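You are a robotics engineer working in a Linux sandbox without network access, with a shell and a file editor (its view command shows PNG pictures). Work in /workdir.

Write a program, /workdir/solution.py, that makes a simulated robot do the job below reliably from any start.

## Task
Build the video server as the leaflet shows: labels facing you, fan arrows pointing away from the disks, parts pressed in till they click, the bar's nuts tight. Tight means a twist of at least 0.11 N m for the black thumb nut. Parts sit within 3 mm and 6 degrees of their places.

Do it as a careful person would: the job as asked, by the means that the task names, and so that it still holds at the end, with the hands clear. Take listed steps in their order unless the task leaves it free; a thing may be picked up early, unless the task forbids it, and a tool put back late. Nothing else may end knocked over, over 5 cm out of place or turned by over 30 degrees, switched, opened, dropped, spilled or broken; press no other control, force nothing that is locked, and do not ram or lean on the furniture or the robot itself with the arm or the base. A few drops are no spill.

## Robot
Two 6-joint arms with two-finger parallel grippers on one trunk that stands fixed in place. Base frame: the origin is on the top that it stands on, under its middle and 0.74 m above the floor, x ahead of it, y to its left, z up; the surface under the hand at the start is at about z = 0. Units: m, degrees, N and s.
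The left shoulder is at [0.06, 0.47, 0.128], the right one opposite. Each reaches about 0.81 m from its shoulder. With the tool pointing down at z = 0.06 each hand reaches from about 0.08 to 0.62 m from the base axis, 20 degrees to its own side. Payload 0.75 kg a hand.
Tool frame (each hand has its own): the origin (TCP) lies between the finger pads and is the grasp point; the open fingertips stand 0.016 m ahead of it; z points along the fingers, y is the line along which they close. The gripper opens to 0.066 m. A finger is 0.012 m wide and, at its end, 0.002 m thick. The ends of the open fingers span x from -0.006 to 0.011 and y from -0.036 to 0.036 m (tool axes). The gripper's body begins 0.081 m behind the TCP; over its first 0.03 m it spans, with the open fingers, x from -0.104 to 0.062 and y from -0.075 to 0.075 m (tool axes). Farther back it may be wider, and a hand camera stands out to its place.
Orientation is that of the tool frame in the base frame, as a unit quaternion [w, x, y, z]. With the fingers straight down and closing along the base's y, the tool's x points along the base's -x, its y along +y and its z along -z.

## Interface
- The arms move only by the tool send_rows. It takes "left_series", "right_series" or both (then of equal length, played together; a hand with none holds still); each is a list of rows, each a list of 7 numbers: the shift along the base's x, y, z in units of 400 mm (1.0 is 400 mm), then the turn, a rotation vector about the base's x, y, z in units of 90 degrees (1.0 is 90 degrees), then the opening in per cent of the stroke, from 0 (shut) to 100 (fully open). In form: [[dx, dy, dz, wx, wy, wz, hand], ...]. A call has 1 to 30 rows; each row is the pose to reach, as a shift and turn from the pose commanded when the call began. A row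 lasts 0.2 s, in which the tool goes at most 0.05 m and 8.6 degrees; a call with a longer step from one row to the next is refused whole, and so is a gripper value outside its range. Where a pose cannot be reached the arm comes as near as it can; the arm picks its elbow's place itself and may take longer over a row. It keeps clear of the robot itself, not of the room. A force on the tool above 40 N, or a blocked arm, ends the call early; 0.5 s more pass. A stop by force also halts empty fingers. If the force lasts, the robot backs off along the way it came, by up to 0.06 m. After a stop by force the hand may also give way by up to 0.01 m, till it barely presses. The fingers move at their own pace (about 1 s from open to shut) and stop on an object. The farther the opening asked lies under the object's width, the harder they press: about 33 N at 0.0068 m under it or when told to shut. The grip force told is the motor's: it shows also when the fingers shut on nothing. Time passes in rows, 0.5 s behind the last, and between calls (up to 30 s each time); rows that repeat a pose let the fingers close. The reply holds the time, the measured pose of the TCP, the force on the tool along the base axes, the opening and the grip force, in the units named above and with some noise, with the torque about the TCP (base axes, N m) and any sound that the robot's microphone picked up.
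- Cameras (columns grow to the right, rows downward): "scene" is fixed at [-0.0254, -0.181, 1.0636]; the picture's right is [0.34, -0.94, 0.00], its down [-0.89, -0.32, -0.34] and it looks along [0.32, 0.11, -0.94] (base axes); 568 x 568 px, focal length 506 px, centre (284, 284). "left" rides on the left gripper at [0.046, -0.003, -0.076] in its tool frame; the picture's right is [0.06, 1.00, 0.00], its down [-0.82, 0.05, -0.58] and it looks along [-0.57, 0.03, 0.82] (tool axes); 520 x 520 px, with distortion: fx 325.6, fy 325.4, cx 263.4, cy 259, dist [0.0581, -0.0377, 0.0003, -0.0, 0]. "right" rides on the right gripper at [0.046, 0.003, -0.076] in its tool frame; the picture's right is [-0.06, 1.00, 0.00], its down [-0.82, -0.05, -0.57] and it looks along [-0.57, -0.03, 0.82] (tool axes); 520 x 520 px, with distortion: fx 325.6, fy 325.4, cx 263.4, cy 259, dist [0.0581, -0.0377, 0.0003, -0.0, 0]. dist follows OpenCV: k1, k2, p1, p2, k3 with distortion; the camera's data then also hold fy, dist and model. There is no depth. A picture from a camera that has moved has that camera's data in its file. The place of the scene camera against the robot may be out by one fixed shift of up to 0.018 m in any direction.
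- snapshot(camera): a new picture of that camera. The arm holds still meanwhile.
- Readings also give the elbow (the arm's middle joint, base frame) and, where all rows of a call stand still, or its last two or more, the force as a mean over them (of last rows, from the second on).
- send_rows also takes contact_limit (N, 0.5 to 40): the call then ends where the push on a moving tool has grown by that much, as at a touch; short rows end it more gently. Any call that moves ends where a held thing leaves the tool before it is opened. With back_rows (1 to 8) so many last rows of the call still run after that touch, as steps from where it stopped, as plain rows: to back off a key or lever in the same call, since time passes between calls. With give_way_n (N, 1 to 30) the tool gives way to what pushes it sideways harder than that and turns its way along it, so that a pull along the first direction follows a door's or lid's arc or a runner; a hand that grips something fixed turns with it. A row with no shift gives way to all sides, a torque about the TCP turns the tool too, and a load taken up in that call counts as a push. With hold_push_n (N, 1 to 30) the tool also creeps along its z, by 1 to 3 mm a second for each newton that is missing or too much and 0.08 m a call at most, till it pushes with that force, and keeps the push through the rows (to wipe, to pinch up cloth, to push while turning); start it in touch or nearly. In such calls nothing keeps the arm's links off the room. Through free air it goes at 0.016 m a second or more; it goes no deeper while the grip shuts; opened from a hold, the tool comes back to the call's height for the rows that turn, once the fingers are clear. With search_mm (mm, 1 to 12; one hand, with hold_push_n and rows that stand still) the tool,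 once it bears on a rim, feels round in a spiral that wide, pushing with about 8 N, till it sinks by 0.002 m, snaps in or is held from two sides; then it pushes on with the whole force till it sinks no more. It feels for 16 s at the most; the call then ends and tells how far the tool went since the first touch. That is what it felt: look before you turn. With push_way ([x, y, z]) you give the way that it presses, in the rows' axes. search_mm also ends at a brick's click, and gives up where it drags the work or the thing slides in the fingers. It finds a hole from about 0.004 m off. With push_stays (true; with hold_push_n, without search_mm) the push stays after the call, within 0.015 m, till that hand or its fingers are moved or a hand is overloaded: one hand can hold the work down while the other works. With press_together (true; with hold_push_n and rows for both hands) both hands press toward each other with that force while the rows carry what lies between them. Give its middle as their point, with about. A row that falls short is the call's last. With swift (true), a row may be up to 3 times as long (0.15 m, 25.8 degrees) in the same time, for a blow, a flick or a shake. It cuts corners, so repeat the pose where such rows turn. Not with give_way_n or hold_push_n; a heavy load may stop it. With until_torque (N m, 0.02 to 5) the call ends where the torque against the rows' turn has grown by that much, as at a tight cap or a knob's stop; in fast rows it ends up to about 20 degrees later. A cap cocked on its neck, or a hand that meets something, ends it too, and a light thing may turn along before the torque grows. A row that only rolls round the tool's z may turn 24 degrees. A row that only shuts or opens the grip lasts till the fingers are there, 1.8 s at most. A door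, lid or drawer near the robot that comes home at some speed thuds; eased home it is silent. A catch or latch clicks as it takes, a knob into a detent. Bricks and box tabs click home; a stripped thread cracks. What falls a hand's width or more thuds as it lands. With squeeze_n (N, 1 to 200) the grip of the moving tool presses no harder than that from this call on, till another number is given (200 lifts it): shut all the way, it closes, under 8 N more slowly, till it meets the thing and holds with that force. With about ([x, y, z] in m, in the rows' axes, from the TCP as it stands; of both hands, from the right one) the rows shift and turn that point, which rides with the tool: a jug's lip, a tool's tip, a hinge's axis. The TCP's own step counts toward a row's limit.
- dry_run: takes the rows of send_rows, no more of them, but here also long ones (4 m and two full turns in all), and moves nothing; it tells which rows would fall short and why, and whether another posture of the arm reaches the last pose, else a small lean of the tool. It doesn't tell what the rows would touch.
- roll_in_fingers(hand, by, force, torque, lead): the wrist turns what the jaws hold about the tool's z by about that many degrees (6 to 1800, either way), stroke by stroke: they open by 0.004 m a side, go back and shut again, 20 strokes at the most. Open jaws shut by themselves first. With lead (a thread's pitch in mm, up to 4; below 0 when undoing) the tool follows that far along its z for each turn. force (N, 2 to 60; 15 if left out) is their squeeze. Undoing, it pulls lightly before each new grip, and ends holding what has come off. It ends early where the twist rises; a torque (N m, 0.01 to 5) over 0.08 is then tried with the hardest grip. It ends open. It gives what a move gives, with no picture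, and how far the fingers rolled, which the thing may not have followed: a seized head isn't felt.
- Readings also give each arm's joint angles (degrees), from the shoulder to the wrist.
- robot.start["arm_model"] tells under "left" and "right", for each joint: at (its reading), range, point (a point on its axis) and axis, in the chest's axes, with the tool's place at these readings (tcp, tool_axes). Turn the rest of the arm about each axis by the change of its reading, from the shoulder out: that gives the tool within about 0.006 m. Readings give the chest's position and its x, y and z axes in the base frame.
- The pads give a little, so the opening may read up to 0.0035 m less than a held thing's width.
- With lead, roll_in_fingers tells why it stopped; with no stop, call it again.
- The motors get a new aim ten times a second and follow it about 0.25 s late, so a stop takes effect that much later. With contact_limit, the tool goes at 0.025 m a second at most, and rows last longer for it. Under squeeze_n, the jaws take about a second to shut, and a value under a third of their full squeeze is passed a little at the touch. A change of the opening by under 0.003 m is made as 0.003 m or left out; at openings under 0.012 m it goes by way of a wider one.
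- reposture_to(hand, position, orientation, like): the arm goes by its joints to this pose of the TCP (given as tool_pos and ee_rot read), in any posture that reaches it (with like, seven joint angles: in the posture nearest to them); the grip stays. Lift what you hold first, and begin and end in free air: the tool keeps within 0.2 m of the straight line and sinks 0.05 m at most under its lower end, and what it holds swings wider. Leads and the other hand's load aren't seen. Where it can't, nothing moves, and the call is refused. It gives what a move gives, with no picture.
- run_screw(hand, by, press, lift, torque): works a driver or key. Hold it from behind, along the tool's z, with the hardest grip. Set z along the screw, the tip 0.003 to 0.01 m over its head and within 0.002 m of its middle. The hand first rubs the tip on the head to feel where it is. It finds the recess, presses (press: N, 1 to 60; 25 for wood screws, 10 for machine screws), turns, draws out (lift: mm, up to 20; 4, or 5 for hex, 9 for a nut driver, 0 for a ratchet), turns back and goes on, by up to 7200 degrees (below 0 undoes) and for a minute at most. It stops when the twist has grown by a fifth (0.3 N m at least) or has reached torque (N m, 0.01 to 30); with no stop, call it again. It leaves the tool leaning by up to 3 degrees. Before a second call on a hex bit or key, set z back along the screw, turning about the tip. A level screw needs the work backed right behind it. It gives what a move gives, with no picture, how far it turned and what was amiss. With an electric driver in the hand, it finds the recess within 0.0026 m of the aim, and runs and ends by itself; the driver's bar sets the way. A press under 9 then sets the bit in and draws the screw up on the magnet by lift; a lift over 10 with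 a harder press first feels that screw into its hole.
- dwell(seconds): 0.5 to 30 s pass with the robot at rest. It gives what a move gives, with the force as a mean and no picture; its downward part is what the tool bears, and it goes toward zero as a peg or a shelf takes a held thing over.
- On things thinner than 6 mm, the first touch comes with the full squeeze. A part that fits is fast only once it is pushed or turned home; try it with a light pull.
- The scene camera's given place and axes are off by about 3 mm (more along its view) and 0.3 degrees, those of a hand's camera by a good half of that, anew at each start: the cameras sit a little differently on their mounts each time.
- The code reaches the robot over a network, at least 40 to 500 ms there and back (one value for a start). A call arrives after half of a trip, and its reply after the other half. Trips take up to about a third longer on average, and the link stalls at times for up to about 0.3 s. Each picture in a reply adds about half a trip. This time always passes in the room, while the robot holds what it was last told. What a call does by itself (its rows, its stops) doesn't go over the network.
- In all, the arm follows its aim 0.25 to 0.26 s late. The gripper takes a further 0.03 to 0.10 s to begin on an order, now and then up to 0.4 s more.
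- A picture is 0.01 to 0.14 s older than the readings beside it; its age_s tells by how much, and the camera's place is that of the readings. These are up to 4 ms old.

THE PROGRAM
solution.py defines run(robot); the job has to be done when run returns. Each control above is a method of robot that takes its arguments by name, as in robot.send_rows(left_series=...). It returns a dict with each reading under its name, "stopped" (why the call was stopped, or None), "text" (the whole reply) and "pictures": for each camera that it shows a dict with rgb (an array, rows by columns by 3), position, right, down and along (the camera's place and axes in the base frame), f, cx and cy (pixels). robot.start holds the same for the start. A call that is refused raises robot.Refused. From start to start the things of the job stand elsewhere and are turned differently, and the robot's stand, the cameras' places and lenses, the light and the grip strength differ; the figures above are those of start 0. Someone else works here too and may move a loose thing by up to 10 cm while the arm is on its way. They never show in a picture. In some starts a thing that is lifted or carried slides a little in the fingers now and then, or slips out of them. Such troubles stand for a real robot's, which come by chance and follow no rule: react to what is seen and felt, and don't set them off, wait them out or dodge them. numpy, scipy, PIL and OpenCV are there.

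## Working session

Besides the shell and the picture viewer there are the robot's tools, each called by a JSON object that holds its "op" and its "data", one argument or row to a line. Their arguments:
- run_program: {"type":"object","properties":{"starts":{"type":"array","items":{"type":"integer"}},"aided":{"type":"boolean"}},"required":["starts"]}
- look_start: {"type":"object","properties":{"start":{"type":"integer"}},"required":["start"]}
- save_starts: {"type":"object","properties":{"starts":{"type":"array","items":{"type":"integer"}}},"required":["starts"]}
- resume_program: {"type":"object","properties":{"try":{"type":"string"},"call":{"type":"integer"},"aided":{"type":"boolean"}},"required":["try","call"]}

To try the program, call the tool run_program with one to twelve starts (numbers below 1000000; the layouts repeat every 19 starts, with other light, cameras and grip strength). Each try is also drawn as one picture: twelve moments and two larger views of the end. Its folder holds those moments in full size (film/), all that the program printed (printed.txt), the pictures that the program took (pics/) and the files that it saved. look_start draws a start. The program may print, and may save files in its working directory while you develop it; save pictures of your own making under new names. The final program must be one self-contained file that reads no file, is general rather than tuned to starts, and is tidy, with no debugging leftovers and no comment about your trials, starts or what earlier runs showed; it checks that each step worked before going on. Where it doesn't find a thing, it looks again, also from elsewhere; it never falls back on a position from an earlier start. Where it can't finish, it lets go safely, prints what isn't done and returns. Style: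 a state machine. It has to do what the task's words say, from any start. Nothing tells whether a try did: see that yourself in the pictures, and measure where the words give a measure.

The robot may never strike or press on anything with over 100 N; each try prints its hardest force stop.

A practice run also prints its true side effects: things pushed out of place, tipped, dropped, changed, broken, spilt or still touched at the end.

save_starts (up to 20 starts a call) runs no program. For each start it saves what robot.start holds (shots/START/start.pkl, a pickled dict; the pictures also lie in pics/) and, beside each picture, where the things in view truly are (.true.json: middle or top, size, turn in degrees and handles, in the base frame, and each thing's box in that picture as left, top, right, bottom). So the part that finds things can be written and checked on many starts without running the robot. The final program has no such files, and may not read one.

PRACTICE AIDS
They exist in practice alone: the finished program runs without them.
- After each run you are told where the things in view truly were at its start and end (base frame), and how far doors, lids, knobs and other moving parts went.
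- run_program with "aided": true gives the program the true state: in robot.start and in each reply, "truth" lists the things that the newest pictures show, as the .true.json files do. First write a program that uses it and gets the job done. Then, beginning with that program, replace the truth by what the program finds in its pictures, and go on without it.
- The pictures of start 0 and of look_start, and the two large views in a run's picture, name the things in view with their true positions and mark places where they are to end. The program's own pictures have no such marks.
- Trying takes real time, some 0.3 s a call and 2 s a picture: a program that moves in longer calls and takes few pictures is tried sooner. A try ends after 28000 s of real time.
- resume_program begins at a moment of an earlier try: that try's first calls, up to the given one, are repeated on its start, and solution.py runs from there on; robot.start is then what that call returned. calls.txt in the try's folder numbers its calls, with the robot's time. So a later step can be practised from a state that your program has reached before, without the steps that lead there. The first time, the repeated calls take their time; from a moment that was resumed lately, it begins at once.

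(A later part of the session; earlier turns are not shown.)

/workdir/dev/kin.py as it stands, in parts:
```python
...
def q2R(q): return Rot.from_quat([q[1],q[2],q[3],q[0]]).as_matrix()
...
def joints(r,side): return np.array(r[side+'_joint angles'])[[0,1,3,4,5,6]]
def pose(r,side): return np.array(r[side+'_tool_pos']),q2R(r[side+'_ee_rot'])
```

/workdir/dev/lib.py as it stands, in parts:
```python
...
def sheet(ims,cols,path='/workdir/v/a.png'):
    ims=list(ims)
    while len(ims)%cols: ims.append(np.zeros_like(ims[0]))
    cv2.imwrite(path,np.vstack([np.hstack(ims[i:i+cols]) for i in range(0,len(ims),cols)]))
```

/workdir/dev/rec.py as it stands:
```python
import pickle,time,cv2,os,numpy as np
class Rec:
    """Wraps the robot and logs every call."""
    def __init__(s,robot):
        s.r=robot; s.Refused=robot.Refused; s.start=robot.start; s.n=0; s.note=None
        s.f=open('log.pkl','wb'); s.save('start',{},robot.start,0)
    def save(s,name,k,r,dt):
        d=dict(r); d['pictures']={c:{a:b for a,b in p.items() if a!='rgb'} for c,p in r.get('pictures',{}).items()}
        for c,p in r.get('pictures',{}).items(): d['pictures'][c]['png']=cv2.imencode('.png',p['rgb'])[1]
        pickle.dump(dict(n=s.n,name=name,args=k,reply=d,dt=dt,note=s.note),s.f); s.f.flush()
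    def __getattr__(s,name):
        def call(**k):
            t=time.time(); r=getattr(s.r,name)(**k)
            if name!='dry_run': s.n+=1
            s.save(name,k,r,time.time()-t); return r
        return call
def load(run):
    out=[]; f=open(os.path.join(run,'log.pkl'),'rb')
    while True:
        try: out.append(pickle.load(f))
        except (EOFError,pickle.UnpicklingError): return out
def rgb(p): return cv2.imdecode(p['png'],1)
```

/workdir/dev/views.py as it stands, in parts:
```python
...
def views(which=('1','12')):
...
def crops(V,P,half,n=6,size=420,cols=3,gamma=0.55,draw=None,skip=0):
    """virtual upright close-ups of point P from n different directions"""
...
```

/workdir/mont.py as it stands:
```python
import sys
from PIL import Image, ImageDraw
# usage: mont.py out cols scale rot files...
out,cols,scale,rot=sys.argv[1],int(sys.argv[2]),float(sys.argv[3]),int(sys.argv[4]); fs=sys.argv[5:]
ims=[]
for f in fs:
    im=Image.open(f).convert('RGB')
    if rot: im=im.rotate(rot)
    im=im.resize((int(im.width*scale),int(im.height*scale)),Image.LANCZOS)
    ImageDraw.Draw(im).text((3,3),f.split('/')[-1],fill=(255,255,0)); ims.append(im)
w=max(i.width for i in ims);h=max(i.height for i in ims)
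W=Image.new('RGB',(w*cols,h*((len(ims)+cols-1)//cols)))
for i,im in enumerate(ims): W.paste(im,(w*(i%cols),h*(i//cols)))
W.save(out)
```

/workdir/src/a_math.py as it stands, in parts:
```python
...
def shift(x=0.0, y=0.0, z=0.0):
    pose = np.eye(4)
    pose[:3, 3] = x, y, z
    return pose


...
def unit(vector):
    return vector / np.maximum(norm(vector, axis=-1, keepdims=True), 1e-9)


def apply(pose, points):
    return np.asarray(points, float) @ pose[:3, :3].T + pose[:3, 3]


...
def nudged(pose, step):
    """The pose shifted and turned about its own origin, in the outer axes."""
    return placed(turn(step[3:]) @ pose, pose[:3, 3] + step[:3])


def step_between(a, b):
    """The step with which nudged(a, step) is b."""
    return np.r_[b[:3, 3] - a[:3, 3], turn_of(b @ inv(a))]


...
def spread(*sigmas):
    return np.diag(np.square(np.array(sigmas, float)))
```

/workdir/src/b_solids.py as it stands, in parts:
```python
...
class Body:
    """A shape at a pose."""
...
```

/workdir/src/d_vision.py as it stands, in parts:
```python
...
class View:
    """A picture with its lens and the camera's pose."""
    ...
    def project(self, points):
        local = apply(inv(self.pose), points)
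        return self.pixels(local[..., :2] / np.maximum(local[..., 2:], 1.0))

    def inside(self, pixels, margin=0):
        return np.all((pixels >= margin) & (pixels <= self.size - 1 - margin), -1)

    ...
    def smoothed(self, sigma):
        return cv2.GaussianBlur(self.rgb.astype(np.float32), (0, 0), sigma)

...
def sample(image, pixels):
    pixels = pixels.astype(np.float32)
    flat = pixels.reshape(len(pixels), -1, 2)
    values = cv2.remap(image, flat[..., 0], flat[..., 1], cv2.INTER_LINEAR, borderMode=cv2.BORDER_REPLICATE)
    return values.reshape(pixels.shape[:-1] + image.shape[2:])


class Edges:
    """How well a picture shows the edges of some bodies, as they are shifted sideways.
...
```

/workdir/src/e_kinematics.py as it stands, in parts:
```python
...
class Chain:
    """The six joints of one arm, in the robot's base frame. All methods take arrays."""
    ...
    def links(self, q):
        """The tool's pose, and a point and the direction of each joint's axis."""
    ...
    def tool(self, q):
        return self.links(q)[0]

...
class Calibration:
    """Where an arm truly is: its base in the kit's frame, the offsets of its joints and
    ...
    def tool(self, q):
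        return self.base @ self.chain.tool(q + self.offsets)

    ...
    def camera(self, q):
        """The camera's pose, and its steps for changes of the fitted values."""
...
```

```bash
cd /workdir; cat > dev/cal4.py <<'E'
import sys,pickle; sys.path.insert(0,'/workdir/dev')
exec(open('/workdir/dev/lib.py').read())
from rec import load,rgb
import kin
def rpose(r,s):
    T=np.eye(4); T[:3,:3]=kin.q2R(r[s+'_ee_rot']); T[:3,3]=np.array(r[s+'_tool_pos'])*1e3; return T
def cpose(p):
    T=np.eye(4); T[:3,:3]=Rotation.from_matrix(np.c_[p['right'],p['down'],p['along']]).as_matrix(); T[:3,3]=np.array(p['position'])*1e3; return T
def calibrate(k):
    P=pickle.load(open('/workdir/dev/poses.pkl','rb')); L=load(f'/workdir/runs/004_start{k}'); out={}
    for side in ('left','right'):
        ch=Chain(side); r=L[0]['reply']; mount=inv(rpose(r,side))@cpose(r['pictures'][side]); cal=Calibration(ch,shift(-335,20,0),mount); S=[]
        for c in L:
            p=c['reply']['pictures'].get(side)
            if p is None or (k,c['n']) not in P or c['name']=='start': continue
            T=P[(k,c['n'])]; q=ch.joints(cpose(p)@inv(mount)); S.append((q,T,p)); cal.add(q,T,inv(spread(.3,.3,.3,.05,.05,.05)))
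        e=np.array([step_between(cal.camera(q)[0],T) for q,T,p in S]); print(k,side,len(S),cal.values,'res',np.median(np.abs(e),0)*1.48)
        cal.S=S; out[side]=cal
    return out
if __name__=='__main__':
    P=pickle.load(open('/workdir/dev/poses.pkl','rb')); print(list(P.items())[:1])
    for k in ('1','12'): c=calibrate(k); print(c['right'].first_mount, np.sqrt(np.diag(c['right'].covariance)))
E
python3 dev/cal4.py
```

```text
[(('1', 3), array([[   0.01,    0.98,    0.21,  -65.04],
       [   0.85,    0.1 ,   -0.51, -134.01],
       [  -0.52,    0.18,   -0.83,  251.09],
       [   0.  ,    0.  ,    0.  ,    1.  ]]))]
1 left 28 [ 2.92  0.84  0.96 -0.1   0.11  0.27 -0.14  0.   -0.28  1.21  0.3  -0.22 -1.1  -0.65  1.17 -0.09 -0.05  0.01] res [0.32 0.32 0.26 0.07 0.07 0.03]
1 right 40 [ 2.91 -0.25 -0.59  0.11 -0.29  0.29  0.02  0.31 -0.12 -1.38  1.7   3.08 -0.87  1.62 -0.71 -0.13 -0.21  0.01] res [0.31 0.64 0.2  0.09 0.07 0.05]
[[ -0.06  -0.82  -0.57  46.49]
 [  1.    -0.05  -0.03   4.17]
 [  0.    -0.58   0.82 -76.18]
 [  0.     0.     0.     1.  ]] [16.61  2.22  0.5   0.04  0.04  2.03  2.03  0.05  0.06  0.03  0.05  0.25  0.11  0.21  0.22  0.02  0.02  0.25]
12 left 30 [-7.85 -2.28  0.35 -0.01  0.08  0.07  0.23  0.08 -0.58 -0.99 -1.21 -0.58  2.54  0.87 -2.54 -0.05  0.02 -0.01] res [0.14 0.2  0.28 0.03 0.06 0.05]
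12 right 39 [ 3.27  0.77 -0.51 -0.01 -0.21 -0.07 -0.1  -0.07  0.28  0.34  0.11 -2.11 -0.13 -0.19  0.34  0.01 -0.16 -0.02] res [0.29 0.26 0.28 0.08 0.1  0.05]
[[ -0.06  -0.82  -0.57  47.4 ]
 [  1.    -0.05  -0.03   1.86]
 [  0.    -0.57   0.82 -76.85]
 [  0.     0.     0.     1.  ]] [16.64  2.12  0.52  0.04  0.05  2.03  2.03  0.06  0.06  0.03  0.05  0.25  0.1   0.22  0.24  0.02  0.02  0.25]
```

```bash
cd /workdir; cat > dev/grip.py <<'E'
exec(open('/workdir/dev/cal4.py').read().split("if __name__")[0])
OUT=[]
for k in ('1','12'):
    C=calibrate(k); L=load(f'/workdir/runs/005_start{k}'); last=None
    for c in L[1:]:
        if c['name']!='snapshot': last=c['reply']; continue
        side,p=list(c['reply']['pictures'].items())[0]; cal=C[side]; q=cal.chain.joints(cpose(p)@inv(cal.first_mount)); p=dict(p,rgb=rgb(p))
        v=View(p,cal.camera(q)[0]); tool=C['right'].tool(C['right'].chain.joints(rpose(last,'right')))
        if side=='left':
            B=Body(KIT,np.eye(4)); piv=v.pose[:3,3].copy(); f=Fit([Edges(v,[B],[B],piv)],spread(.5,.5,.5,.1,.1,.1)); v.pose=inv(nudged(shift(*piv),f.step)@shift(*-piv))@v.pose
            v.pose=inv(tool)@v.pose
        else: v.pose=cal.mount
        OUT.append(dict(k=k,n=c['n'],side=side,width=last['right_width']*1e3,p=p,pose=v.pose))
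pickle.dump(OUT,open('/workdir/dev/grip.pkl','wb'))
E
python3 dev/grip.py >/dev/null; cat > /tmp/t.py <<'E'
import pickle
exec(open('/workdir/dev/lib.py').read())
G=pickle.load(open('/workdir/dev/grip.pkl','rb'))
def plane(g,o,u,w,ur,wr,s,grid=20):
    v=View(g['p'],g['pose']); a=np.linspace(*ur,int(abs(ur[1]-ur[0])*s)+1); b=np.linspace(*wr,int(abs(wr[1]-wr[0])*s)+1)
    P=np.array(o)+a[None,:,None]*np.array(u)+b[:,None,None]*np.array(w); uv=v.project(P).astype(np.float32)
    im=cv2.remap(v.rgb,uv[...,0],uv[...,1],cv2.INTER_CUBIC); im=np.ascontiguousarray((255*(im/255.)**.5).astype(np.uint8)[...,::-1]); ov=im.copy()
    for val in range(int(min(ur)//grid+1)*grid,int(max(ur)),grid):
        x=int(round(abs(val-ur[0])*s)); cv2.line(ov,(x,0),(x,len(b)),(0,255,255),1); [cv2.putText(i,str(val),(x-10,12),0,.38,(0,0,255)) for i in (im,ov)]
    for val in range(int(min(wr)//grid+1)*grid,int(max(wr)),grid):
        y=int(round(abs(val-wr[0])*s)); cv2.line(ov,(0,y),(len(a),y),(0,255,255),1); [cv2.putText(i,str(val),(0,y+4),0,.38,(0,0,255)) for i in (im,ov)]
    return cv2.addWeighted(im,.7,ov,.3,0)
for g in G: print(g['k'],g['n'],g['side'],g['width'],g['pose'][:3,3])
L=[g for g in G if g['side']=='left']
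sheet([plane(L[0],(0,0,0),X,Z,(-130,130),(-180,30),3),plane(L[5],(0,0,0),X,Z,(-130,130),(-180,30),3),plane(L[2],(0,0,0),Y,Z,(-130,130),(-180,30),3),plane(L[3],(0,0,0),Y,Z,(-130,130),(-180,30),3)],2)
E
python3 /tmp/t.py
```

```text
1 5 right 66.0 [ 45.62   5.79 -76.9 ]
1 7 right 46.0 [ 45.62   5.79 -76.9 ]
1 9 right 26.0 [ 45.62   5.79 -76.9 ]
1 11 right 13.0 [ 45.62   5.79 -76.9 ]
1 13 right 0.0 [ 45.62   5.79 -76.9 ]
1 95 left 66.0 [ 20.62 293.1  -90.61]
1 98 left 66.0 [-191.82  222.82  -89.99]
1 101 left 66.0 [-293.15   22.01  -89.81]
1 104 left 13.299999999999999 [-293.06   21.12  -90.65]
1 107 left 13.299999999999999 [-223.22 -191.22  -90.06]
1 110 left 13.299999999999999 [ -22.2  -292.93  -90.52]
12 5 right 65.9 [ 47.28   1.67 -76.51]
12 7 right 46.0 [ 47.28   1.67 -76.51]
12 9 right 26.1 [ 47.28   1.67 -76.51]
12 11 right 12.9 [ 47.28   1.67 -76.51]
12 13 right 0.0 [ 47.28   1.67 -76.51]
12 95 left 65.9 [ -8.37 294.9  -75.96]
12 98 left 65.9 [-213.38  203.56  -76.18]
12 101 left 65.9 [-294.62   -7.37  -77.58]
12 104 left 13.299999999999999 [-294.43   -7.17  -77.52]
12 107 left 13.299999999999999 [-203.06 -213.13  -77.57]
12 110 left 13.299999999999999 [   6.9  -294.23  -78.49]
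```

View /workdir/v/a.png

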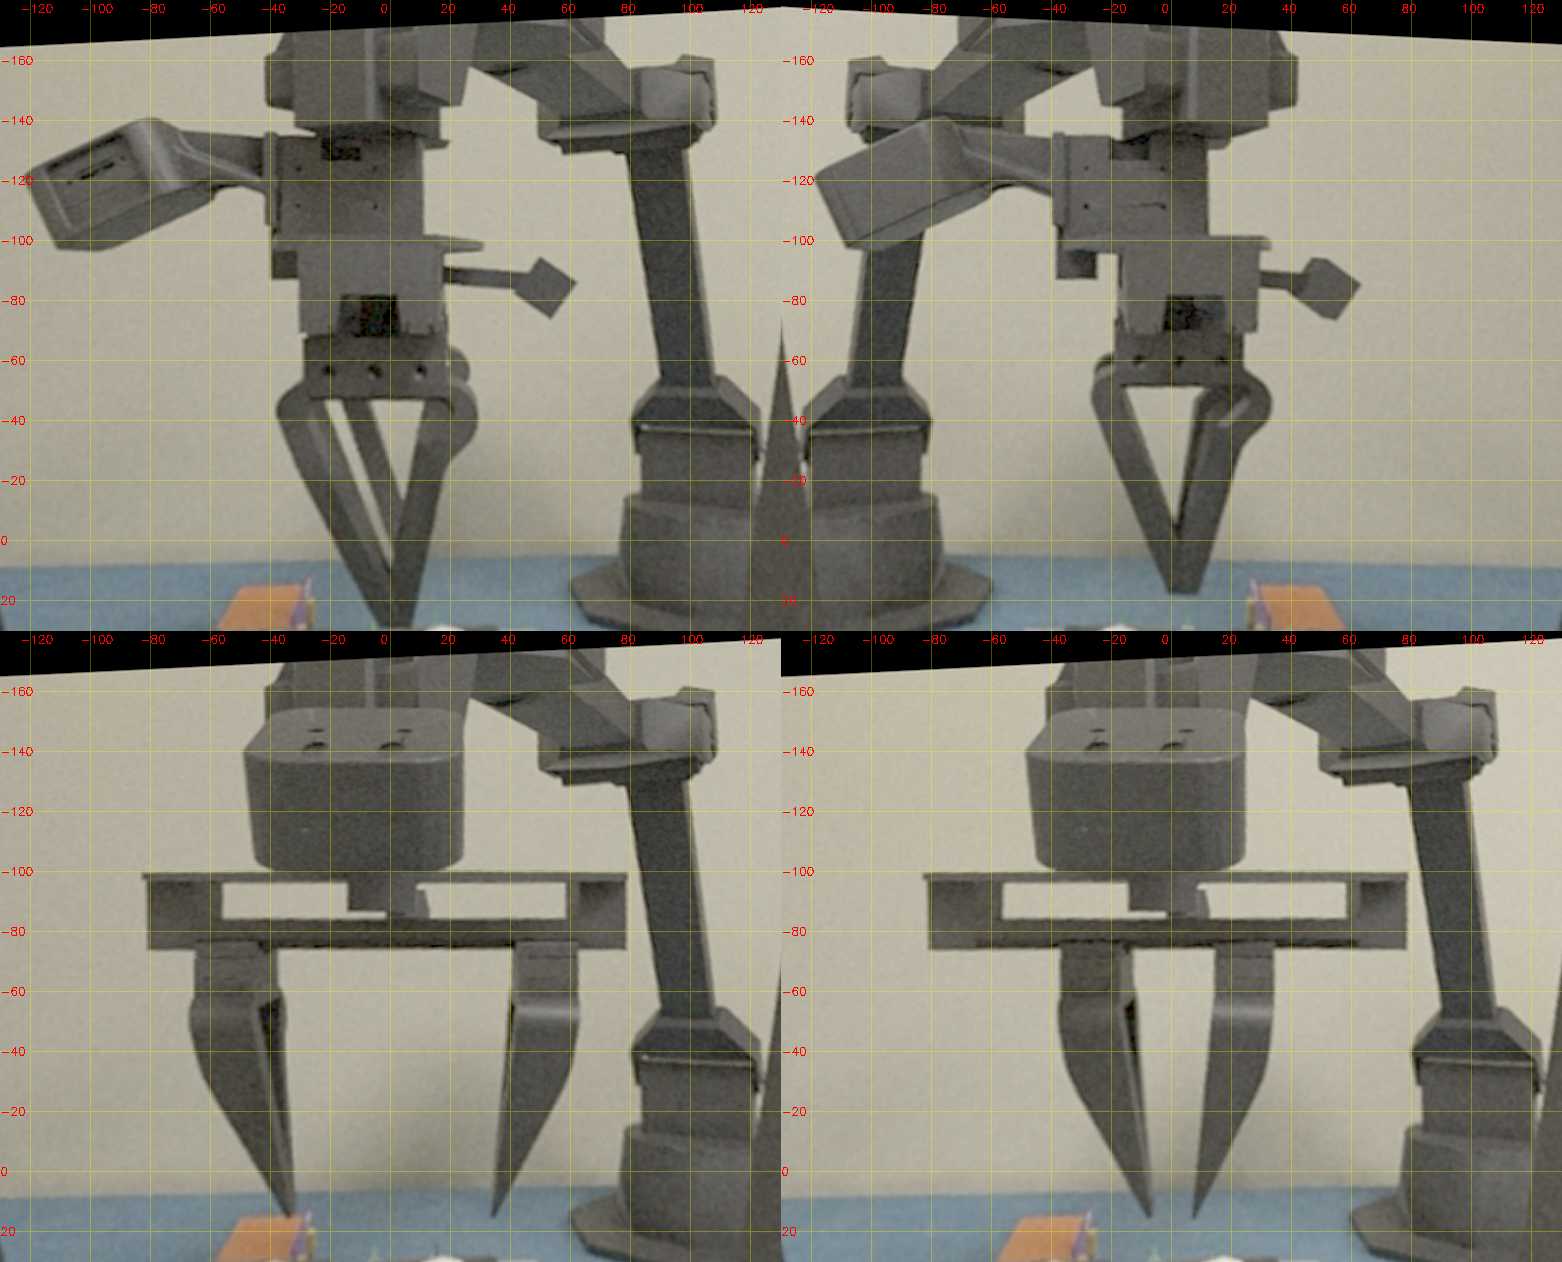

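```bash
cd /workdir; cat > dev/fingerfit.py <<'E'
import pickle
exec(open('/workdir/dev/lib.py').read())
from scipy.optimize import minimize
G=pickle.load(open('/workdir/dev/grip.pkl','rb'))
def fingers(p,w):
    secs=[(p[0],p[1],p[2],p[3],p[4]),(-28,p[5],p[6],p[7],p[8])]
    out=[]
    for s in (-1,1):
        r=[np.array([(a,s*(w/2+c),z),(b,s*(w/2+c),z),(b,s*(w/2+d),z),(a,s*(w/2+d),z)]) for z,a,b,c,d in secs]
        out.append(r)
    return out
p0=np.array([16,-1.5,8.5,0,1.5,-17.5,22,3.3,21.])
def outline(g,p):
    v=View(g['p'],g['pose']); pts=[];nrm=[]
    for r in fingers(p,g['width']):
        P=np.vstack(r); loc=apply(inv(v.pose),P); xy=loc[:,:2]/loc[:,2:]; h=cv2.convexHull(xy.astype(np.float32),returnPoints=False)[:,0]
        for i,j in zip(h,np.roll(h,-1)):
            if i>=4 and j>=4: continue
            t=np.linspace(.08,.92,20 if abs(i-j)==4 else 5)[:,None]; Q=P[i]+(P[j]-P[i])*t; uv=v.project(Q); d=unit(v.project(Q+(P[j]-P[i])*.01)-uv); n=d[:,::-1]*[1,-1]
            n*=np.sign(((uv-v.project(P.mean(0)))*n).sum(1))[:,None]
            pts.append((Q,uv,n,i,j,t,int(r[0][0,1]>0)))
    return v,pts
p=p0.copy()
from scipy.optimize import least_squares
for it,reach in enumerate((9,6,3,2,2)):
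    obs=[]
    for g in G:
        if g['side']=='left' and g['n'] not in(101,104,110): continue
        v,pts=outline(g,p); im=v.smoothed(.7).max(2)
        for Q,uv,n,i,j,t,s in pts:
            r=reach if g['side']=='right' else min(reach,3)
            o=np.arange(-r-1,r+1.1,.25); pr=sample(im,uv[:,None]+n[:,None]*o[:,None]); d=pr[:,4:]-pr[:,:-4]; k=d.argmax(1); ok=(d.max(1)>8)&v.inside(uv,8)&(k>0)&(k<d.shape[1]-1)
            if ok.any(): obs.append((g,v,s,i,j,t[ok],(uv+n*o[2:-2][k][:,None])[ok],n[ok]))
    def res(p):
        out=[(p-p0)*.3]
        for g,v,s,i,j,t,uv,n in obs:
            P=np.vstack(fingers(p,g['width'])[s]); out.append(((v.project(P[i]+(P[j]-P[i])*t)-uv)*n).sum(1))
        return np.concatenate(out)
    p=least_squares(res,p,loss='cauchy',f_scale=.7).x; print(p,np.median(np.abs(res(p))))
ims=[]
for g in [G[0],G[2],G[4],G[11],G[13],G[15]]:
    v,pts=outline(g,p); im=np.ascontiguousarray((255*(cv2.resize(v.rgb,None,fx=1.5,fy=1.5)/255.)**.5).astype(np.uint8)[...,::-1])
    for Q,uv,*_ in pts:
        for u in uv: cv2.circle(im,tuple((((u+.5)*1.5-.5)*8).astype(int)),8,(0,255,255),-1,cv2.LINE_AA,3)
    ims.append(im[200:])
sheet(ims,2)
E
python3 dev/fingerfit.py
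```

```text
[ 15.44  -1.35   9.27  -0.61   1.35 -18.68  18.03   4.44  20.39] 1.1718052657484581
[ 15.51  -1.33   9.29  -0.62   1.37 -19.63  18.     4.28  20.24] 1.2531260447409833
[ 15.16  -2.36   9.46  -0.78   1.34 -19.8   18.02   4.41  20.2 ] 0.802187716065286
[ 15.04  -2.62   9.54  -0.8    1.3  -19.85  18.02   4.55  20.19] 0.6850936735910196
[ 15.07  -2.57   9.53  -0.81   1.29 -19.79  18.02   4.52  20.21] 0.7445865289725022
```

View /workdir/v/a.png

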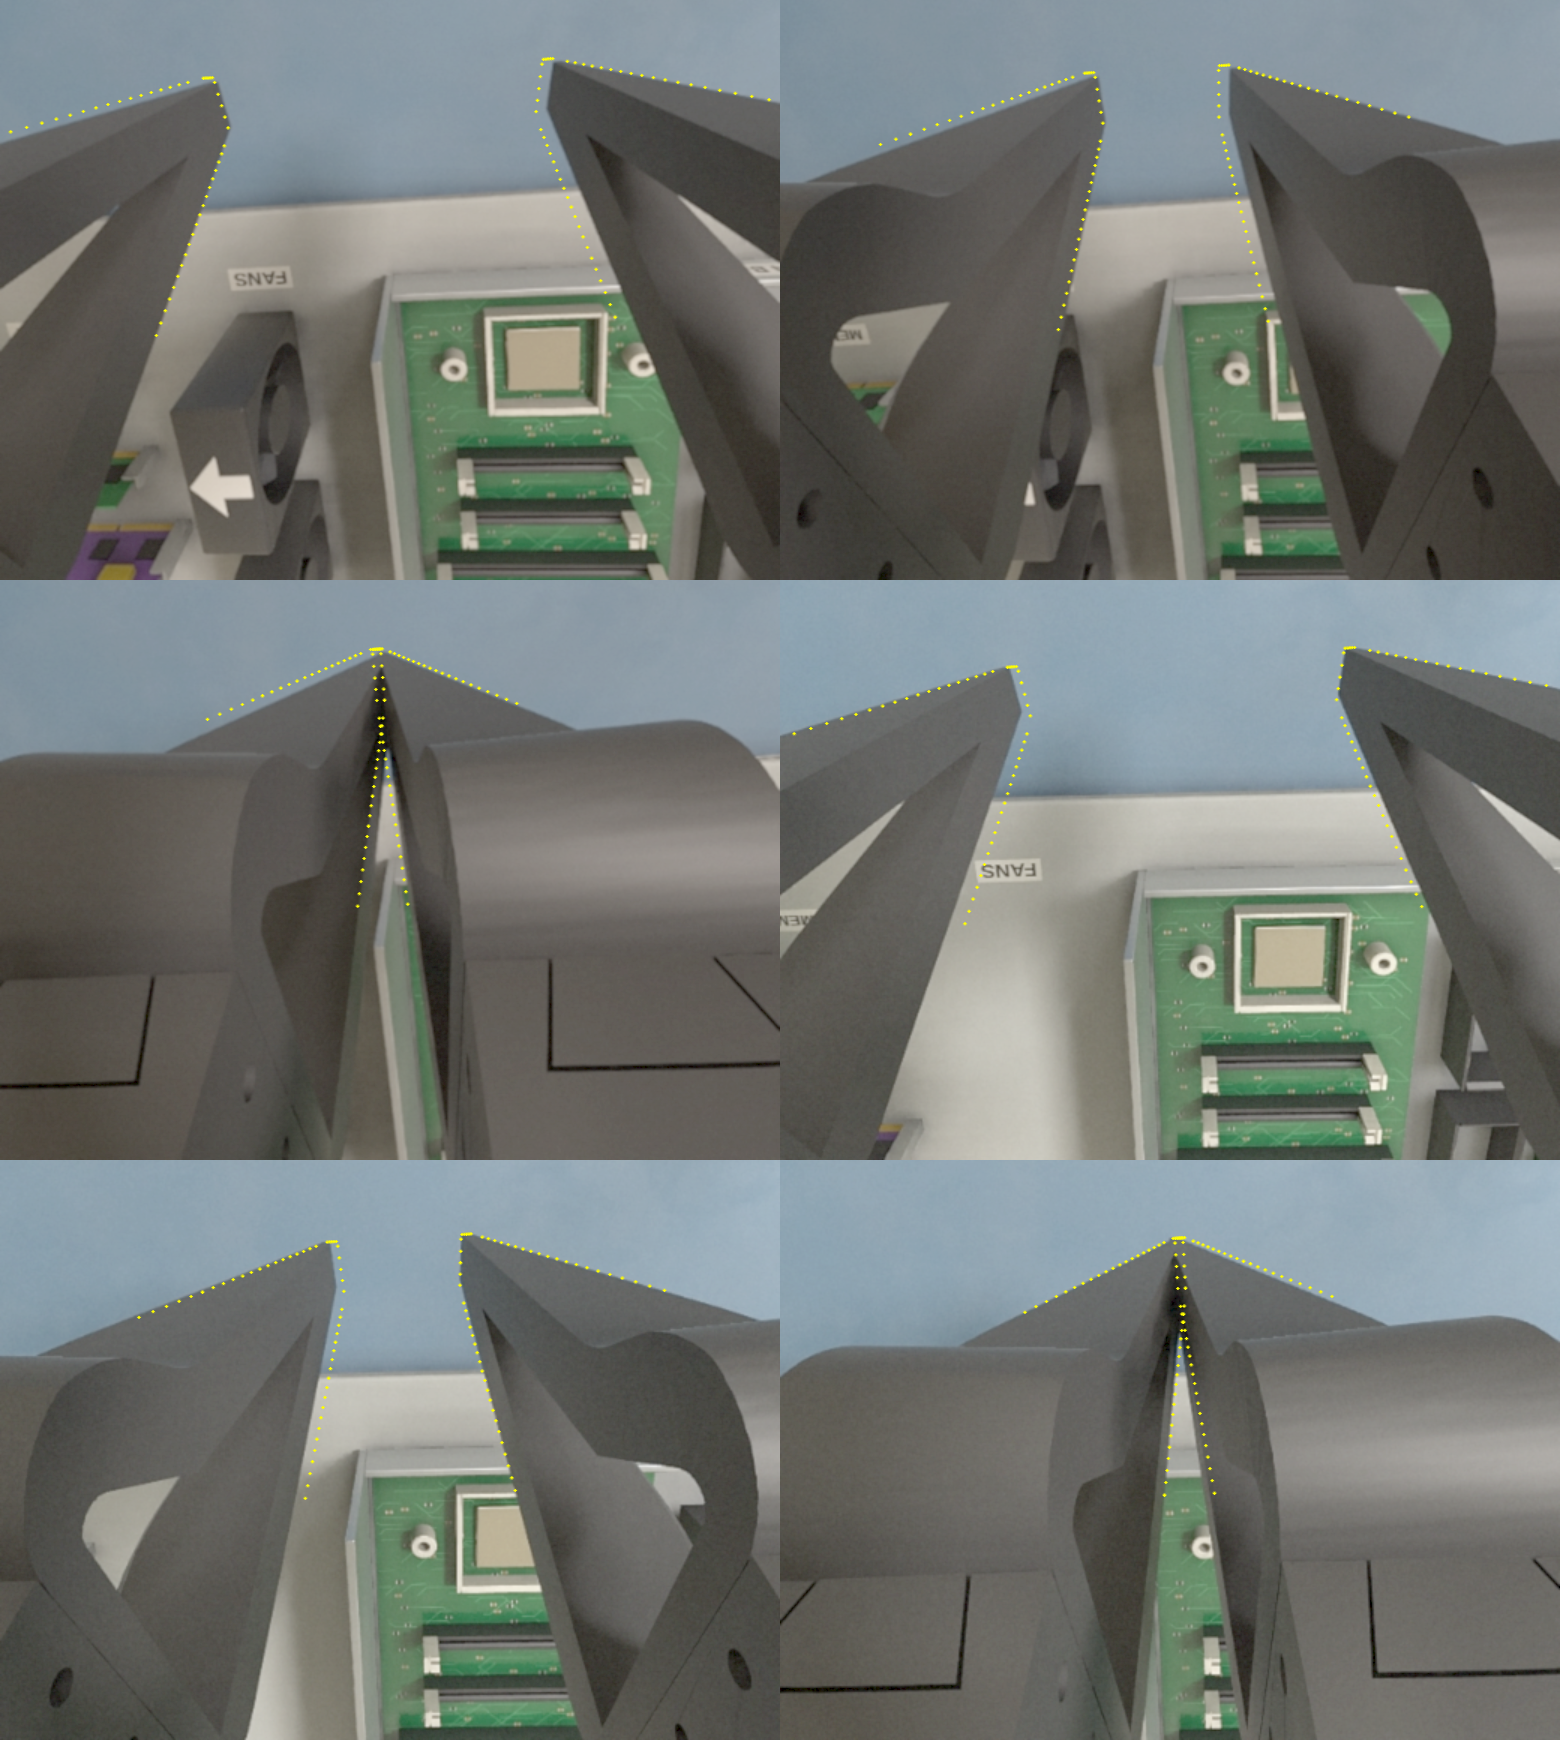

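```bash
cd /workdir; cat > dev/fingerfit.py <<'E'
import pickle
exec(open('/workdir/dev/cal4.py').read().split("if __name__")[0])
from scipy.optimize import least_squares
G=[g for g in pickle.load(open('/workdir/dev/grip.pkl','rb')) if g['side']=='right']
M={}
for s in range(19):
    r=pickle.load(open(f'/workdir/shots/{s}/start.pkl','rb'))
    for side in ('left','right'):
        M[str(s),side]=inv(rpose(r,side))@cpose(r['pictures'][side]); G.append(dict(k=str(s),side=side,width=r[side+'_width']*1e3,p=r['pictures'][side]))
keys=list(M); steps=np.zeros((len(keys),6))
def fingers(p,w):
    secs=[(p[0],p[1],p[2],p[3],p[4]),(-20,p[5],p[6],p[7],p[8])]
    return [np.vstack([[(a,s*(w/2+c),z),(b,s*(w/2+c),z),(b,s*(w/2+d),z),(a,s*(w/2+d),z)] for z,a,b,c,d in secs]) for s in (-1,1)]
p0=np.array([16,-1.7,8.5,0,0.8,-15,19.5,2.9,18.]); p=p0.copy()
EDG=[(2,6,16),(0,1,8),(0,4,16)]
def pts(g,p,st):
    v=View(g['p'],nudged(M[g['k'],g['side']],st)); uv=[];n=[]
    for P in fingers(p,g['width']):
        for i,j,m in EDG:
            Q=P[i]+(P[j]-P[i])*np.linspace(.12,.88,m)[:,None]; u=v.project(Q); d=unit(v.project(Q+(P[j]-P[i])*.01)-u); nn=d[:,::-1]*[1,-1]
            uv.append(u); n.append(nn*np.sign(((u-v.project(P.mean(0)))*nn).sum(1))[:,None])
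    return np.vstack(uv),np.vstack(n)
for g in G: g['im']=View(g['p'],None).smoothed(.7).max(2); g['i']=keys.index((g['k'],g['side']))
rng=np.random.default_rng(0); W=1/np.array([1.5,1.5,1.5,.2,.2,.2])
for g in G[10:]:
    uv,n=pts(g,p,np.zeros(6)); J=np.stack([pts(g,p,e)[0]-uv for e in np.eye(6)],-1); c=rng.normal(size=(4000,6))/W*1.2
    U=uv+np.einsum('nij,cj->cni',J,c); sc=np.clip(sample(g['im'],U+n*1.5)-sample(g['im'],U-n*1.5),0,25).mean(1); steps[g['i']]=c[sc.argmax()]
for it,reach in enumerate((5,3,2,2)):
    for g in G:
        uv,n=pts(g,p,steps[g['i']]); o=np.arange(-reach-1,reach+1.1,.125); pr=sample(g['im'],uv[:,None]+n[:,None]*o[:,None]); d=pr[:,8:]-pr[:,:-8]; k=d.argmax(1)
        w=np.clip(d-d.max(1,keepdims=True)*.7,0,None)+1e-9; off=(w*o[4:-4]).sum(1)/w.sum(1)
        g['ok']=(d.max(1)>6)&(k>0)&(k<d.shape[1]-1)&(g['width']>5); g['uv']=uv+n*off[:,None]; g['n']=n
    def res(x):
        st=x[9:].reshape(-1,6); out=[(x[:9]-p0)*[5,.3,.3,.3,.3,.1,.1,.1,.1],(st*W).ravel()*.5]
        for g in G: out.append(((pts(g,x[:9],st[g['i']])[0]-g['uv'])*g['n']).sum(1)[g['ok']])
        return np.concatenate(out)
    x=np.r_[p,steps.ravel()]
    for _ in range(2):
        r0=res(x); J=np.zeros((len(r0),len(x))); own=np.concatenate([np.full(9,-1),np.repeat(np.arange(len(keys)),6)]+[np.full(g['ok'].sum(),g['i']) for g in G])
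        for j in range(9): e=np.zeros(len(x)); e[j]=.01; J[:,j]=(res(x+e)-r0)/.01
        for j in range(6):
            e=np.zeros(len(x)); e[9+j::6]=.01; d=(res(x+e)-r0)/.01; m=np.flatnonzero(own>=0); J[m,9+6*own[m]+j]=d[m]
        w=1/(1+(r0/.5)**2); w[:9+steps.size]=1; x=x-np.linalg.solve(J.T*w@J,J.T*w@r0)
    p=x[:9]; steps=x[9:].reshape(-1,6); print(p,np.median(np.abs(res(x)[9+steps.size:])),steps.mean(0),steps.std(0))
for k in ('1','12'):
    for s in ('left','right'): print(k,s,steps[keys.index((k,s))])
print(np.array([M[k][:3,3] for k in keys[1::2]]).std(0),np.array([M[k][:3,3]+steps[keys.index(k)][:3] for k in keys[1::2]]).std(0),np.array([M[k][:3,3]+steps[keys.index(k)][:3] for k in keys[1::2]]).mean(0))
E
python3 dev/fingerfit.py
```

```text
[ 15.99  -1.03   9.25  -0.06  -2.32 -14.07  23.72   3.5  -10.41] 0.2631525225641995 [-0.04 -0.07  0.12 -0.   -0.    0.03] [1.6  1.16 1.93 0.11 0.08 0.19]
[ 16.01  -1.01   9.21  -0.07  -2.61 -13.41  23.35   3.21  -8.17] 0.1490294236199143 [-0.04 -0.11 -0.12 -0.   -0.01 -0.02] [1.59 1.14 1.88 0.13 0.1  0.19]
[ 16.02  -0.96   9.14  -0.09  -0.27 -13.57  23.06   3.29  -6.14] 0.1434696474851905 [-0.04 -0.12 -0.13 -0.01 -0.01 -0.03] [1.64 1.14 1.94 0.12 0.09 0.18]
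[ 16.04  -0.98   9.06  -0.07   0.66 -13.86  22.53   3.45  -4.19] 0.1370362571585946 [-0.04 -0.11 -0.22 -0.02 -0.01 -0.01] [1.67 1.17 2.03 0.13 0.12 0.17]
1 left [-1.88  0.15  1.31 -0.12 -0.    0.02]
1 right [-1.04  0.51 -0.11 -0.12  0.11  0.25]
12 left [ 4.22  0.82 -3.32 -0.08 -0.05 -0.1 ]
12 right [-1.    0.87  1.23  0.13  0.03  0.12]
[0.91 0.86 0.24] [1.37 0.97 1.86] [ 46.83   2.99 -76.03]
```

```bash
cd /workdir; sed -i 's/\[5,.3,.3,.3,.3,.1,.1,.1,.1\]/[5,.3,.3,.3,30,.1,.1,.1,30]/; s/p0=np.array(\[16,-1.7,8.5,0,0.8/p0=np.array([16,-1.7,8.5,0,0.5/' dev/fingerfit.py; python3 dev/fingerfit.py; cat > dev/calmodel.py <<'E'
exec(open('/workdir/dev/cal4.py').read().split("if __name__")[0])
from scipy.optimize import least_squares
import os
if not os.path.exists('/tmp/S.pkl'):
    D={}
    for k in ('1','12'):
        C=calibrate(k)
        for side,cal in C.items():
            S=[]
            for q,T,p in cal.S:
                v=View(dict(p,rgb=rgb(p)),T); B=Body(KIT,np.eye(4)); piv=T[:3,3].copy(); f=Fit([Edges(v,[B],[B],piv)],spread(3,3,3,1,1,1))
                S.append((q,inv(nudged(shift(*piv),f.step)@shift(*-piv))@T,f.information,f.share))
            D[k,side]=(cal.first_mount,S)
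    pickle.dump(D,open('/tmp/S.pkl','wb'))
D=pickle.load(open('/tmp/S.pkl','rb'))
def model(ch,mount,x,q):
    _,pts,ax=ch.links(q); tool=ch.tool(q); 
    # gravity torque shapes: mass at hand and at elbow
    g=lambda P: np.einsum('ij,ij->i',np.cross(P-pts,-Z),ax)/500
    hand=g(tool[:3,3]-tool[:3,2]*110)
    ch.UPPER,ch.FORE=305.85+x[24],300+x[25]
    T=nudged(shift(-335,20,0),x[:6])@ch.tool(q+x[6:12]+x[18:24]*hand+x[26:32]*np.sin(rad(q))+x[32:38]*np.cos(rad(q)))@nudged(mount,x[12:18])
    ch.UPPER,ch.FORE=305.85,300
    return T
for key,(mount,S) in D.items():
    ch=Chain(key[1]); print(key,'J6',np.ptp([s[0] for s in S],axis=0))
    R=[np.linalg.cholesky(I@inv(np.eye(6)+spread(.1,.1,.1,.03,.03,.03)@I)+1e-9*np.eye(6)).T for q,T,I,sh in S]
    for name,extra in (('plain',[]),('sag',range(18,24)),('len',[24,25]),('sag+len',range(18,26)),('harm',range(26,38)),('all',range(18,38))):
        sig=np.r_[40,40,2,.3,.3,5,[2.5]*6,2,2,2,.25,.25,.25,np.full(20,1e-4)]; sig[list(extra)]=2
        f=lambda x: np.concatenate([r@step_between(model(ch,mount,x,q),T) for r,(q,T,I,sh) in zip(R,S)]+[x/sig])
        o=least_squares(f,np.zeros(38),x_scale=sig,max_nfev=6); x=o.x
        print('  %8s chi %.2f'%(name,np.sqrt(np.mean(o.fun[:-38]**2))),'base',x[2:5],'mount',x[12:18],x[list(extra)][:12])
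E
python3 dev/calmodel.py
```

```text
[ 15.98  -1.01   9.01  -0.08   0.5  -14.17  20.49   3.52  18.  ] 0.327272045538227 [-0.03 -0.08  0.28  0.    0.    0.02] [1.74 1.16 2.03 0.11 0.08 0.2 ]
[ 16.01  -0.98   8.64  -0.08   0.5  -14.11  20.45   3.57  18.  ] 0.15817970325519937 [-0.02 -0.1   0.01 -0.02 -0.    0.01] [1.7  1.16 2.05 0.12 0.08 0.19]
[ 16.03  -0.94   8.51  -0.09   0.5  -14.11  20.42   3.59  18.  ] 0.12341785365639117 [-0.02 -0.1  -0.07 -0.02 -0.01  0.02] [1.69 1.16 2.1  0.11 0.06 0.17]
[ 16.03  -0.92   8.45  -0.09   0.5  -14.12  20.4    3.6   18.  ] 0.11982104760263784 [-0.02 -0.08 -0.13 -0.01 -0.01  0.02] [1.67 1.17 2.14 0.11 0.07 0.14]
1 left [-1.9   0.25  1.22 -0.1  -0.02  0.08]
1 right [-0.75  0.46  0.07 -0.12 -0.1   0.2 ]
12 left [ 4.32  1.11 -2.64 -0.19  0.02  0.24]
12 right [-0.73  0.77  1.49  0.11 -0.12  0.06]
[0.91 0.86 0.24] [1.42 1.   1.87] [ 46.81   2.84 -75.84]
1 left 28 [ 2.92  0.84  0.96 -0.1   0.11  0.27 -0.14  0.   -0.28  1.21  0.3  -0.22 -1.1  -0.65  1.17 -0.09 -0.05  0.01] res [0.32 0.32 0.26 0.07 0.07 0.03]
1 right 40 [ 2.91 -0.25 -0.59  0.11 -0.29  0.29  0.02  0.31 -0.12 -1.38  1.7   3.08 -0.87  1.62 -0.71 -0.13 -0.21  0.01] res [0.31 0.64 0.2  0.09 0.07 0.05]
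12 left 30 [-7.85 -2.28  0.35 -0.01  0.08  0.07  0.23  0.08 -0.58 -0.99 -1.21 -0.58  2.54  0.87 -2.54 -0.05  0.02 -0.01] res [0.14 0.2  0.28 0.03 0.06 0.05]
12 right 39 [ 3.27  0.77 -0.51 -0.01 -0.21 -0.07 -0.1  -0.07  0.28  0.34  0.11 -2.11 -0.13 -0.19  0.34  0.01 -0.16 -0.02] res [0.29 0.26 0.28 0.08 0.1  0.05]
('1', 'left') J6 [ 75.55  50.56  55.94  59.9   51.15 194.99]
     plain chi 1.40 base [0.26 0.07 0.24] mount [-0.89 -0.65  1.02 -0.07 -0.09  0.01] []
       sag chi 1.28 base [-1.05  0.15  0.29] mount [-0.82 -0.54  0.22 -0.07 -0.13  0.01] [ 0.   -0.25  0.91 -1.08 -2.33  0.  ]
       len chi 1.36 base [0.44 0.05 0.21] mount [-0.89 -0.57  1.6  -0.06 -0.1   0.01] [0.61 1.  ]
   sag+len chi 1.26 base [-1.55  0.16  0.27] mount [-0.83 -0.52  0.59 -0.07 -0.13  0.01] [ 0.   -0.26  0.86 -0.85 -2.39  0.    0.75 -0.03]
      harm chi 1.18 base [-0.41  0.12  0.2 ] mount [-0.85 -0.51  0.77 -0.06 -0.12  0.01] [ 0.07 -0.18 -0.23  0.08  0.13 -0.01  0.07 -1.12 -0.14 -0.15 -0.2  -0.01]
       all chi 1.12 base [-2.1   0.17  0.26] mount [-0.83 -0.51  0.34 -0.06 -0.13  0.01] [-0.    0.54 -0.13 -1.97 -2.48 -0.    0.61  0.44  0.12 -0.58 -0.27 -0.17]
('1', 'right') J6 [ 72.9   65.72  92.32  72.43  81.02 226.64]
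     plain chi 1.02 base [-1.   -0.09 -0.17] mount [-0.81  1.69 -0.36 -0.17 -0.23  0.01] []
       sag chi 1.00 base [-0.38 -0.06 -0.2 ] mount [-0.87  1.71 -0.04 -0.16 -0.22  0.01] [-0.   -0.1   0.25  0.15  0.08 -0.  ]
       len chi 0.99 base [-1.22 -0.09 -0.18] mount [-0.86  1.71 -0.11 -0.17 -0.24  0.01] [0.37 0.29]
   sag+len chi 0.99 base [-0.75 -0.07 -0.2 ] mount [-0.9   1.74  0.13 -0.16 -0.22  0.01] [-0.   -0.1   0.29  0.25 -0.02 -0.    0.4   0.02]
      harm chi 0.96 base [-0.74 -0.09 -0.2 ] mount [-0.86  1.7  -0.15 -0.16 -0.24  0.01] [ 0.06 -0.01 -0.11  0.04 -0.    0.    0.11  0.04 -0.06  0.17 -0.01  0.03]
       all chi 0.94 base [-0.52 -0.05 -0.23] mount [-0.93  1.73  0.38 -0.15 -0.22  0.01] [ 0.   -0.43  0.66  0.22 -0.44  0.    0.84  0.34  0.05  0.14 -0.2  -0.  ]
('12', 'left') J6 [ 57.16  52.63  79.33  55.1   63.71 322.42]
     plain chi 0.90 base [-0.1   0.13  0.17] mount [ 2.6   0.85 -2.59 -0.07  0.02 -0.01] []
       sag chi 0.89 base [0.22 0.12 0.14] mount [ 2.56  0.86 -2.38 -0.07  0.03 -0.01] [ 0.    0.01 -0.36  0.3   0.58 -0.  ]
       len chi 0.89 base [-0.48  0.14  0.16] mount [ 2.53  0.87 -2.42 -0.07  0.02 -0.01] [0.38 0.1 ]
   sag+len chi 0.87 base [-0.23  0.12  0.12] mount [ 2.48  0.88 -2.22 -0.06  0.03 -0.01] [ 0.   -0.   -0.37  0.31  0.45 -0.    0.42  0.14]
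      harm chi 0.82 base [0.22 0.15 0.17] mount [ 2.52  0.81 -2.32 -0.07  0.02 -0.01] [ 0.22  0.13 -0.08 -0.06  0.04 -0.02  0.29  0.21 -0.13 -0.13 -0.02  0.03]
       all chi 0.80 base [-0.14  0.17  0.16] mount [ 2.55  0.82 -2.56 -0.07  0.01 -0.01] [-0.    0.35 -0.85 -0.03  0.4  -0.   -0.02  0.13  0.21 -0.12 -0.03 -0.03]
('12', 'right') J6 [ 71.03  67.79  85.73  59.57  63.92 318.09]
     plain chi 0.95 base [-0.05 -0.02 -0.23] mount [ 0.   -0.28  0.24 -0.   -0.18 -0.02] []
       sag chi 0.92 base [ 0.07 -0.01 -0.23] mount [ 0.01 -0.27  0.2   0.01 -0.18 -0.02] [ 0.   -0.09  0.25 -0.4  -0.17  0.  ]
       len chi 0.89 base [-0.4  -0.   -0.25] mount [-0.06 -0.29  0.5  -0.01 -0.17 -0.02] [0.65 0.19]
   sag+len chi 0.87 base [-0.51 -0.01 -0.22] mount [-0.03 -0.26  0.36  0.01 -0.18 -0.02] [-0.   -0.1   0.37 -0.28 -0.5  -0.    0.64 -0.19]
      harm chi 0.85 base [-0.1  -0.04 -0.23] mount [ 0.   -0.31  0.09 -0.01 -0.19 -0.02] [-0.02 -0.03  0.09  0.12  0.    0.02  0.12 -0.22 -0.12  0.23 -0.07  0.03]
       all chi 0.83 base [-0.24 -0.   -0.25] mount [-0.03 -0.29  0.47 -0.   -0.18 -0.02] [-0.   -0.43  0.74  0.04 -1.18 -0.    0.83  0.24 -0.02  0.11  0.03  0.06]
```

```bash
cd /workdir; cat > /tmp/t.py <<'E'
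import sys; sys.path.insert(0,'dev')
from views import *
V=views(('1',))
cv2.imwrite('v/a.png',np.vstack([crops(V,(-10,-305,25),75,n=3,size=500),crops(V,(10,270,35),110,n=3,size=500)]))
E
python3 /tmp/t.py
```

```text
(no output)
```

View /workdir/v/a.png

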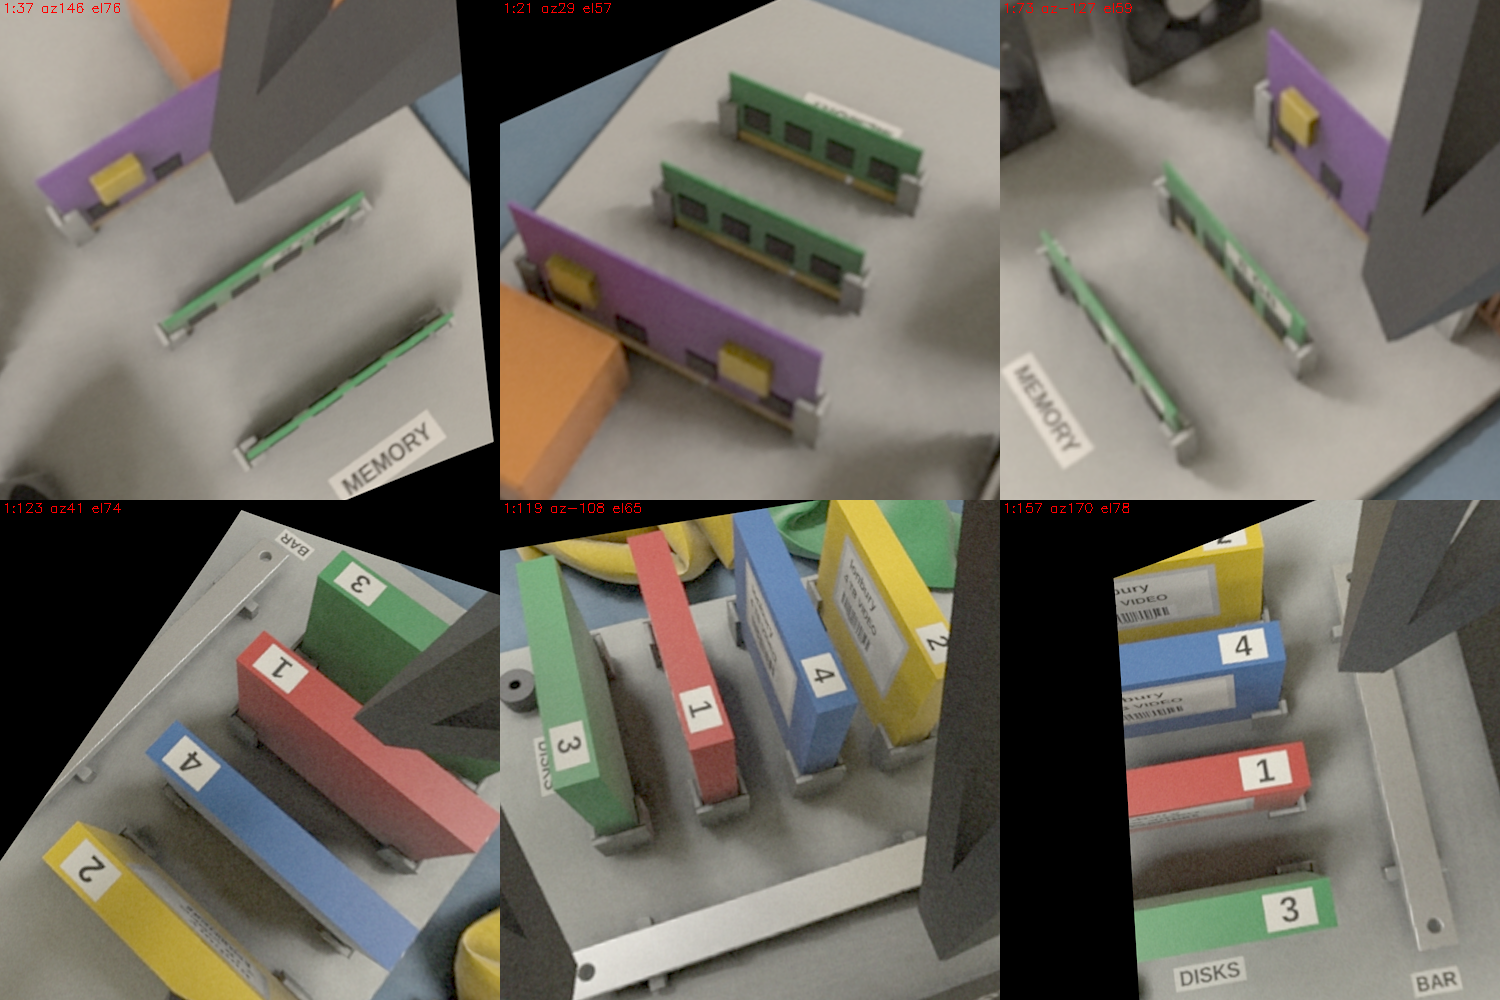

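```bash
cd /workdir; python3 mont.py v/a.png 4 0.7 0 $(for s in 0 3 7 8 9 13 14 17; do ls shots/$s/pics/*scene.png; done)
```

```text
(no output)
```

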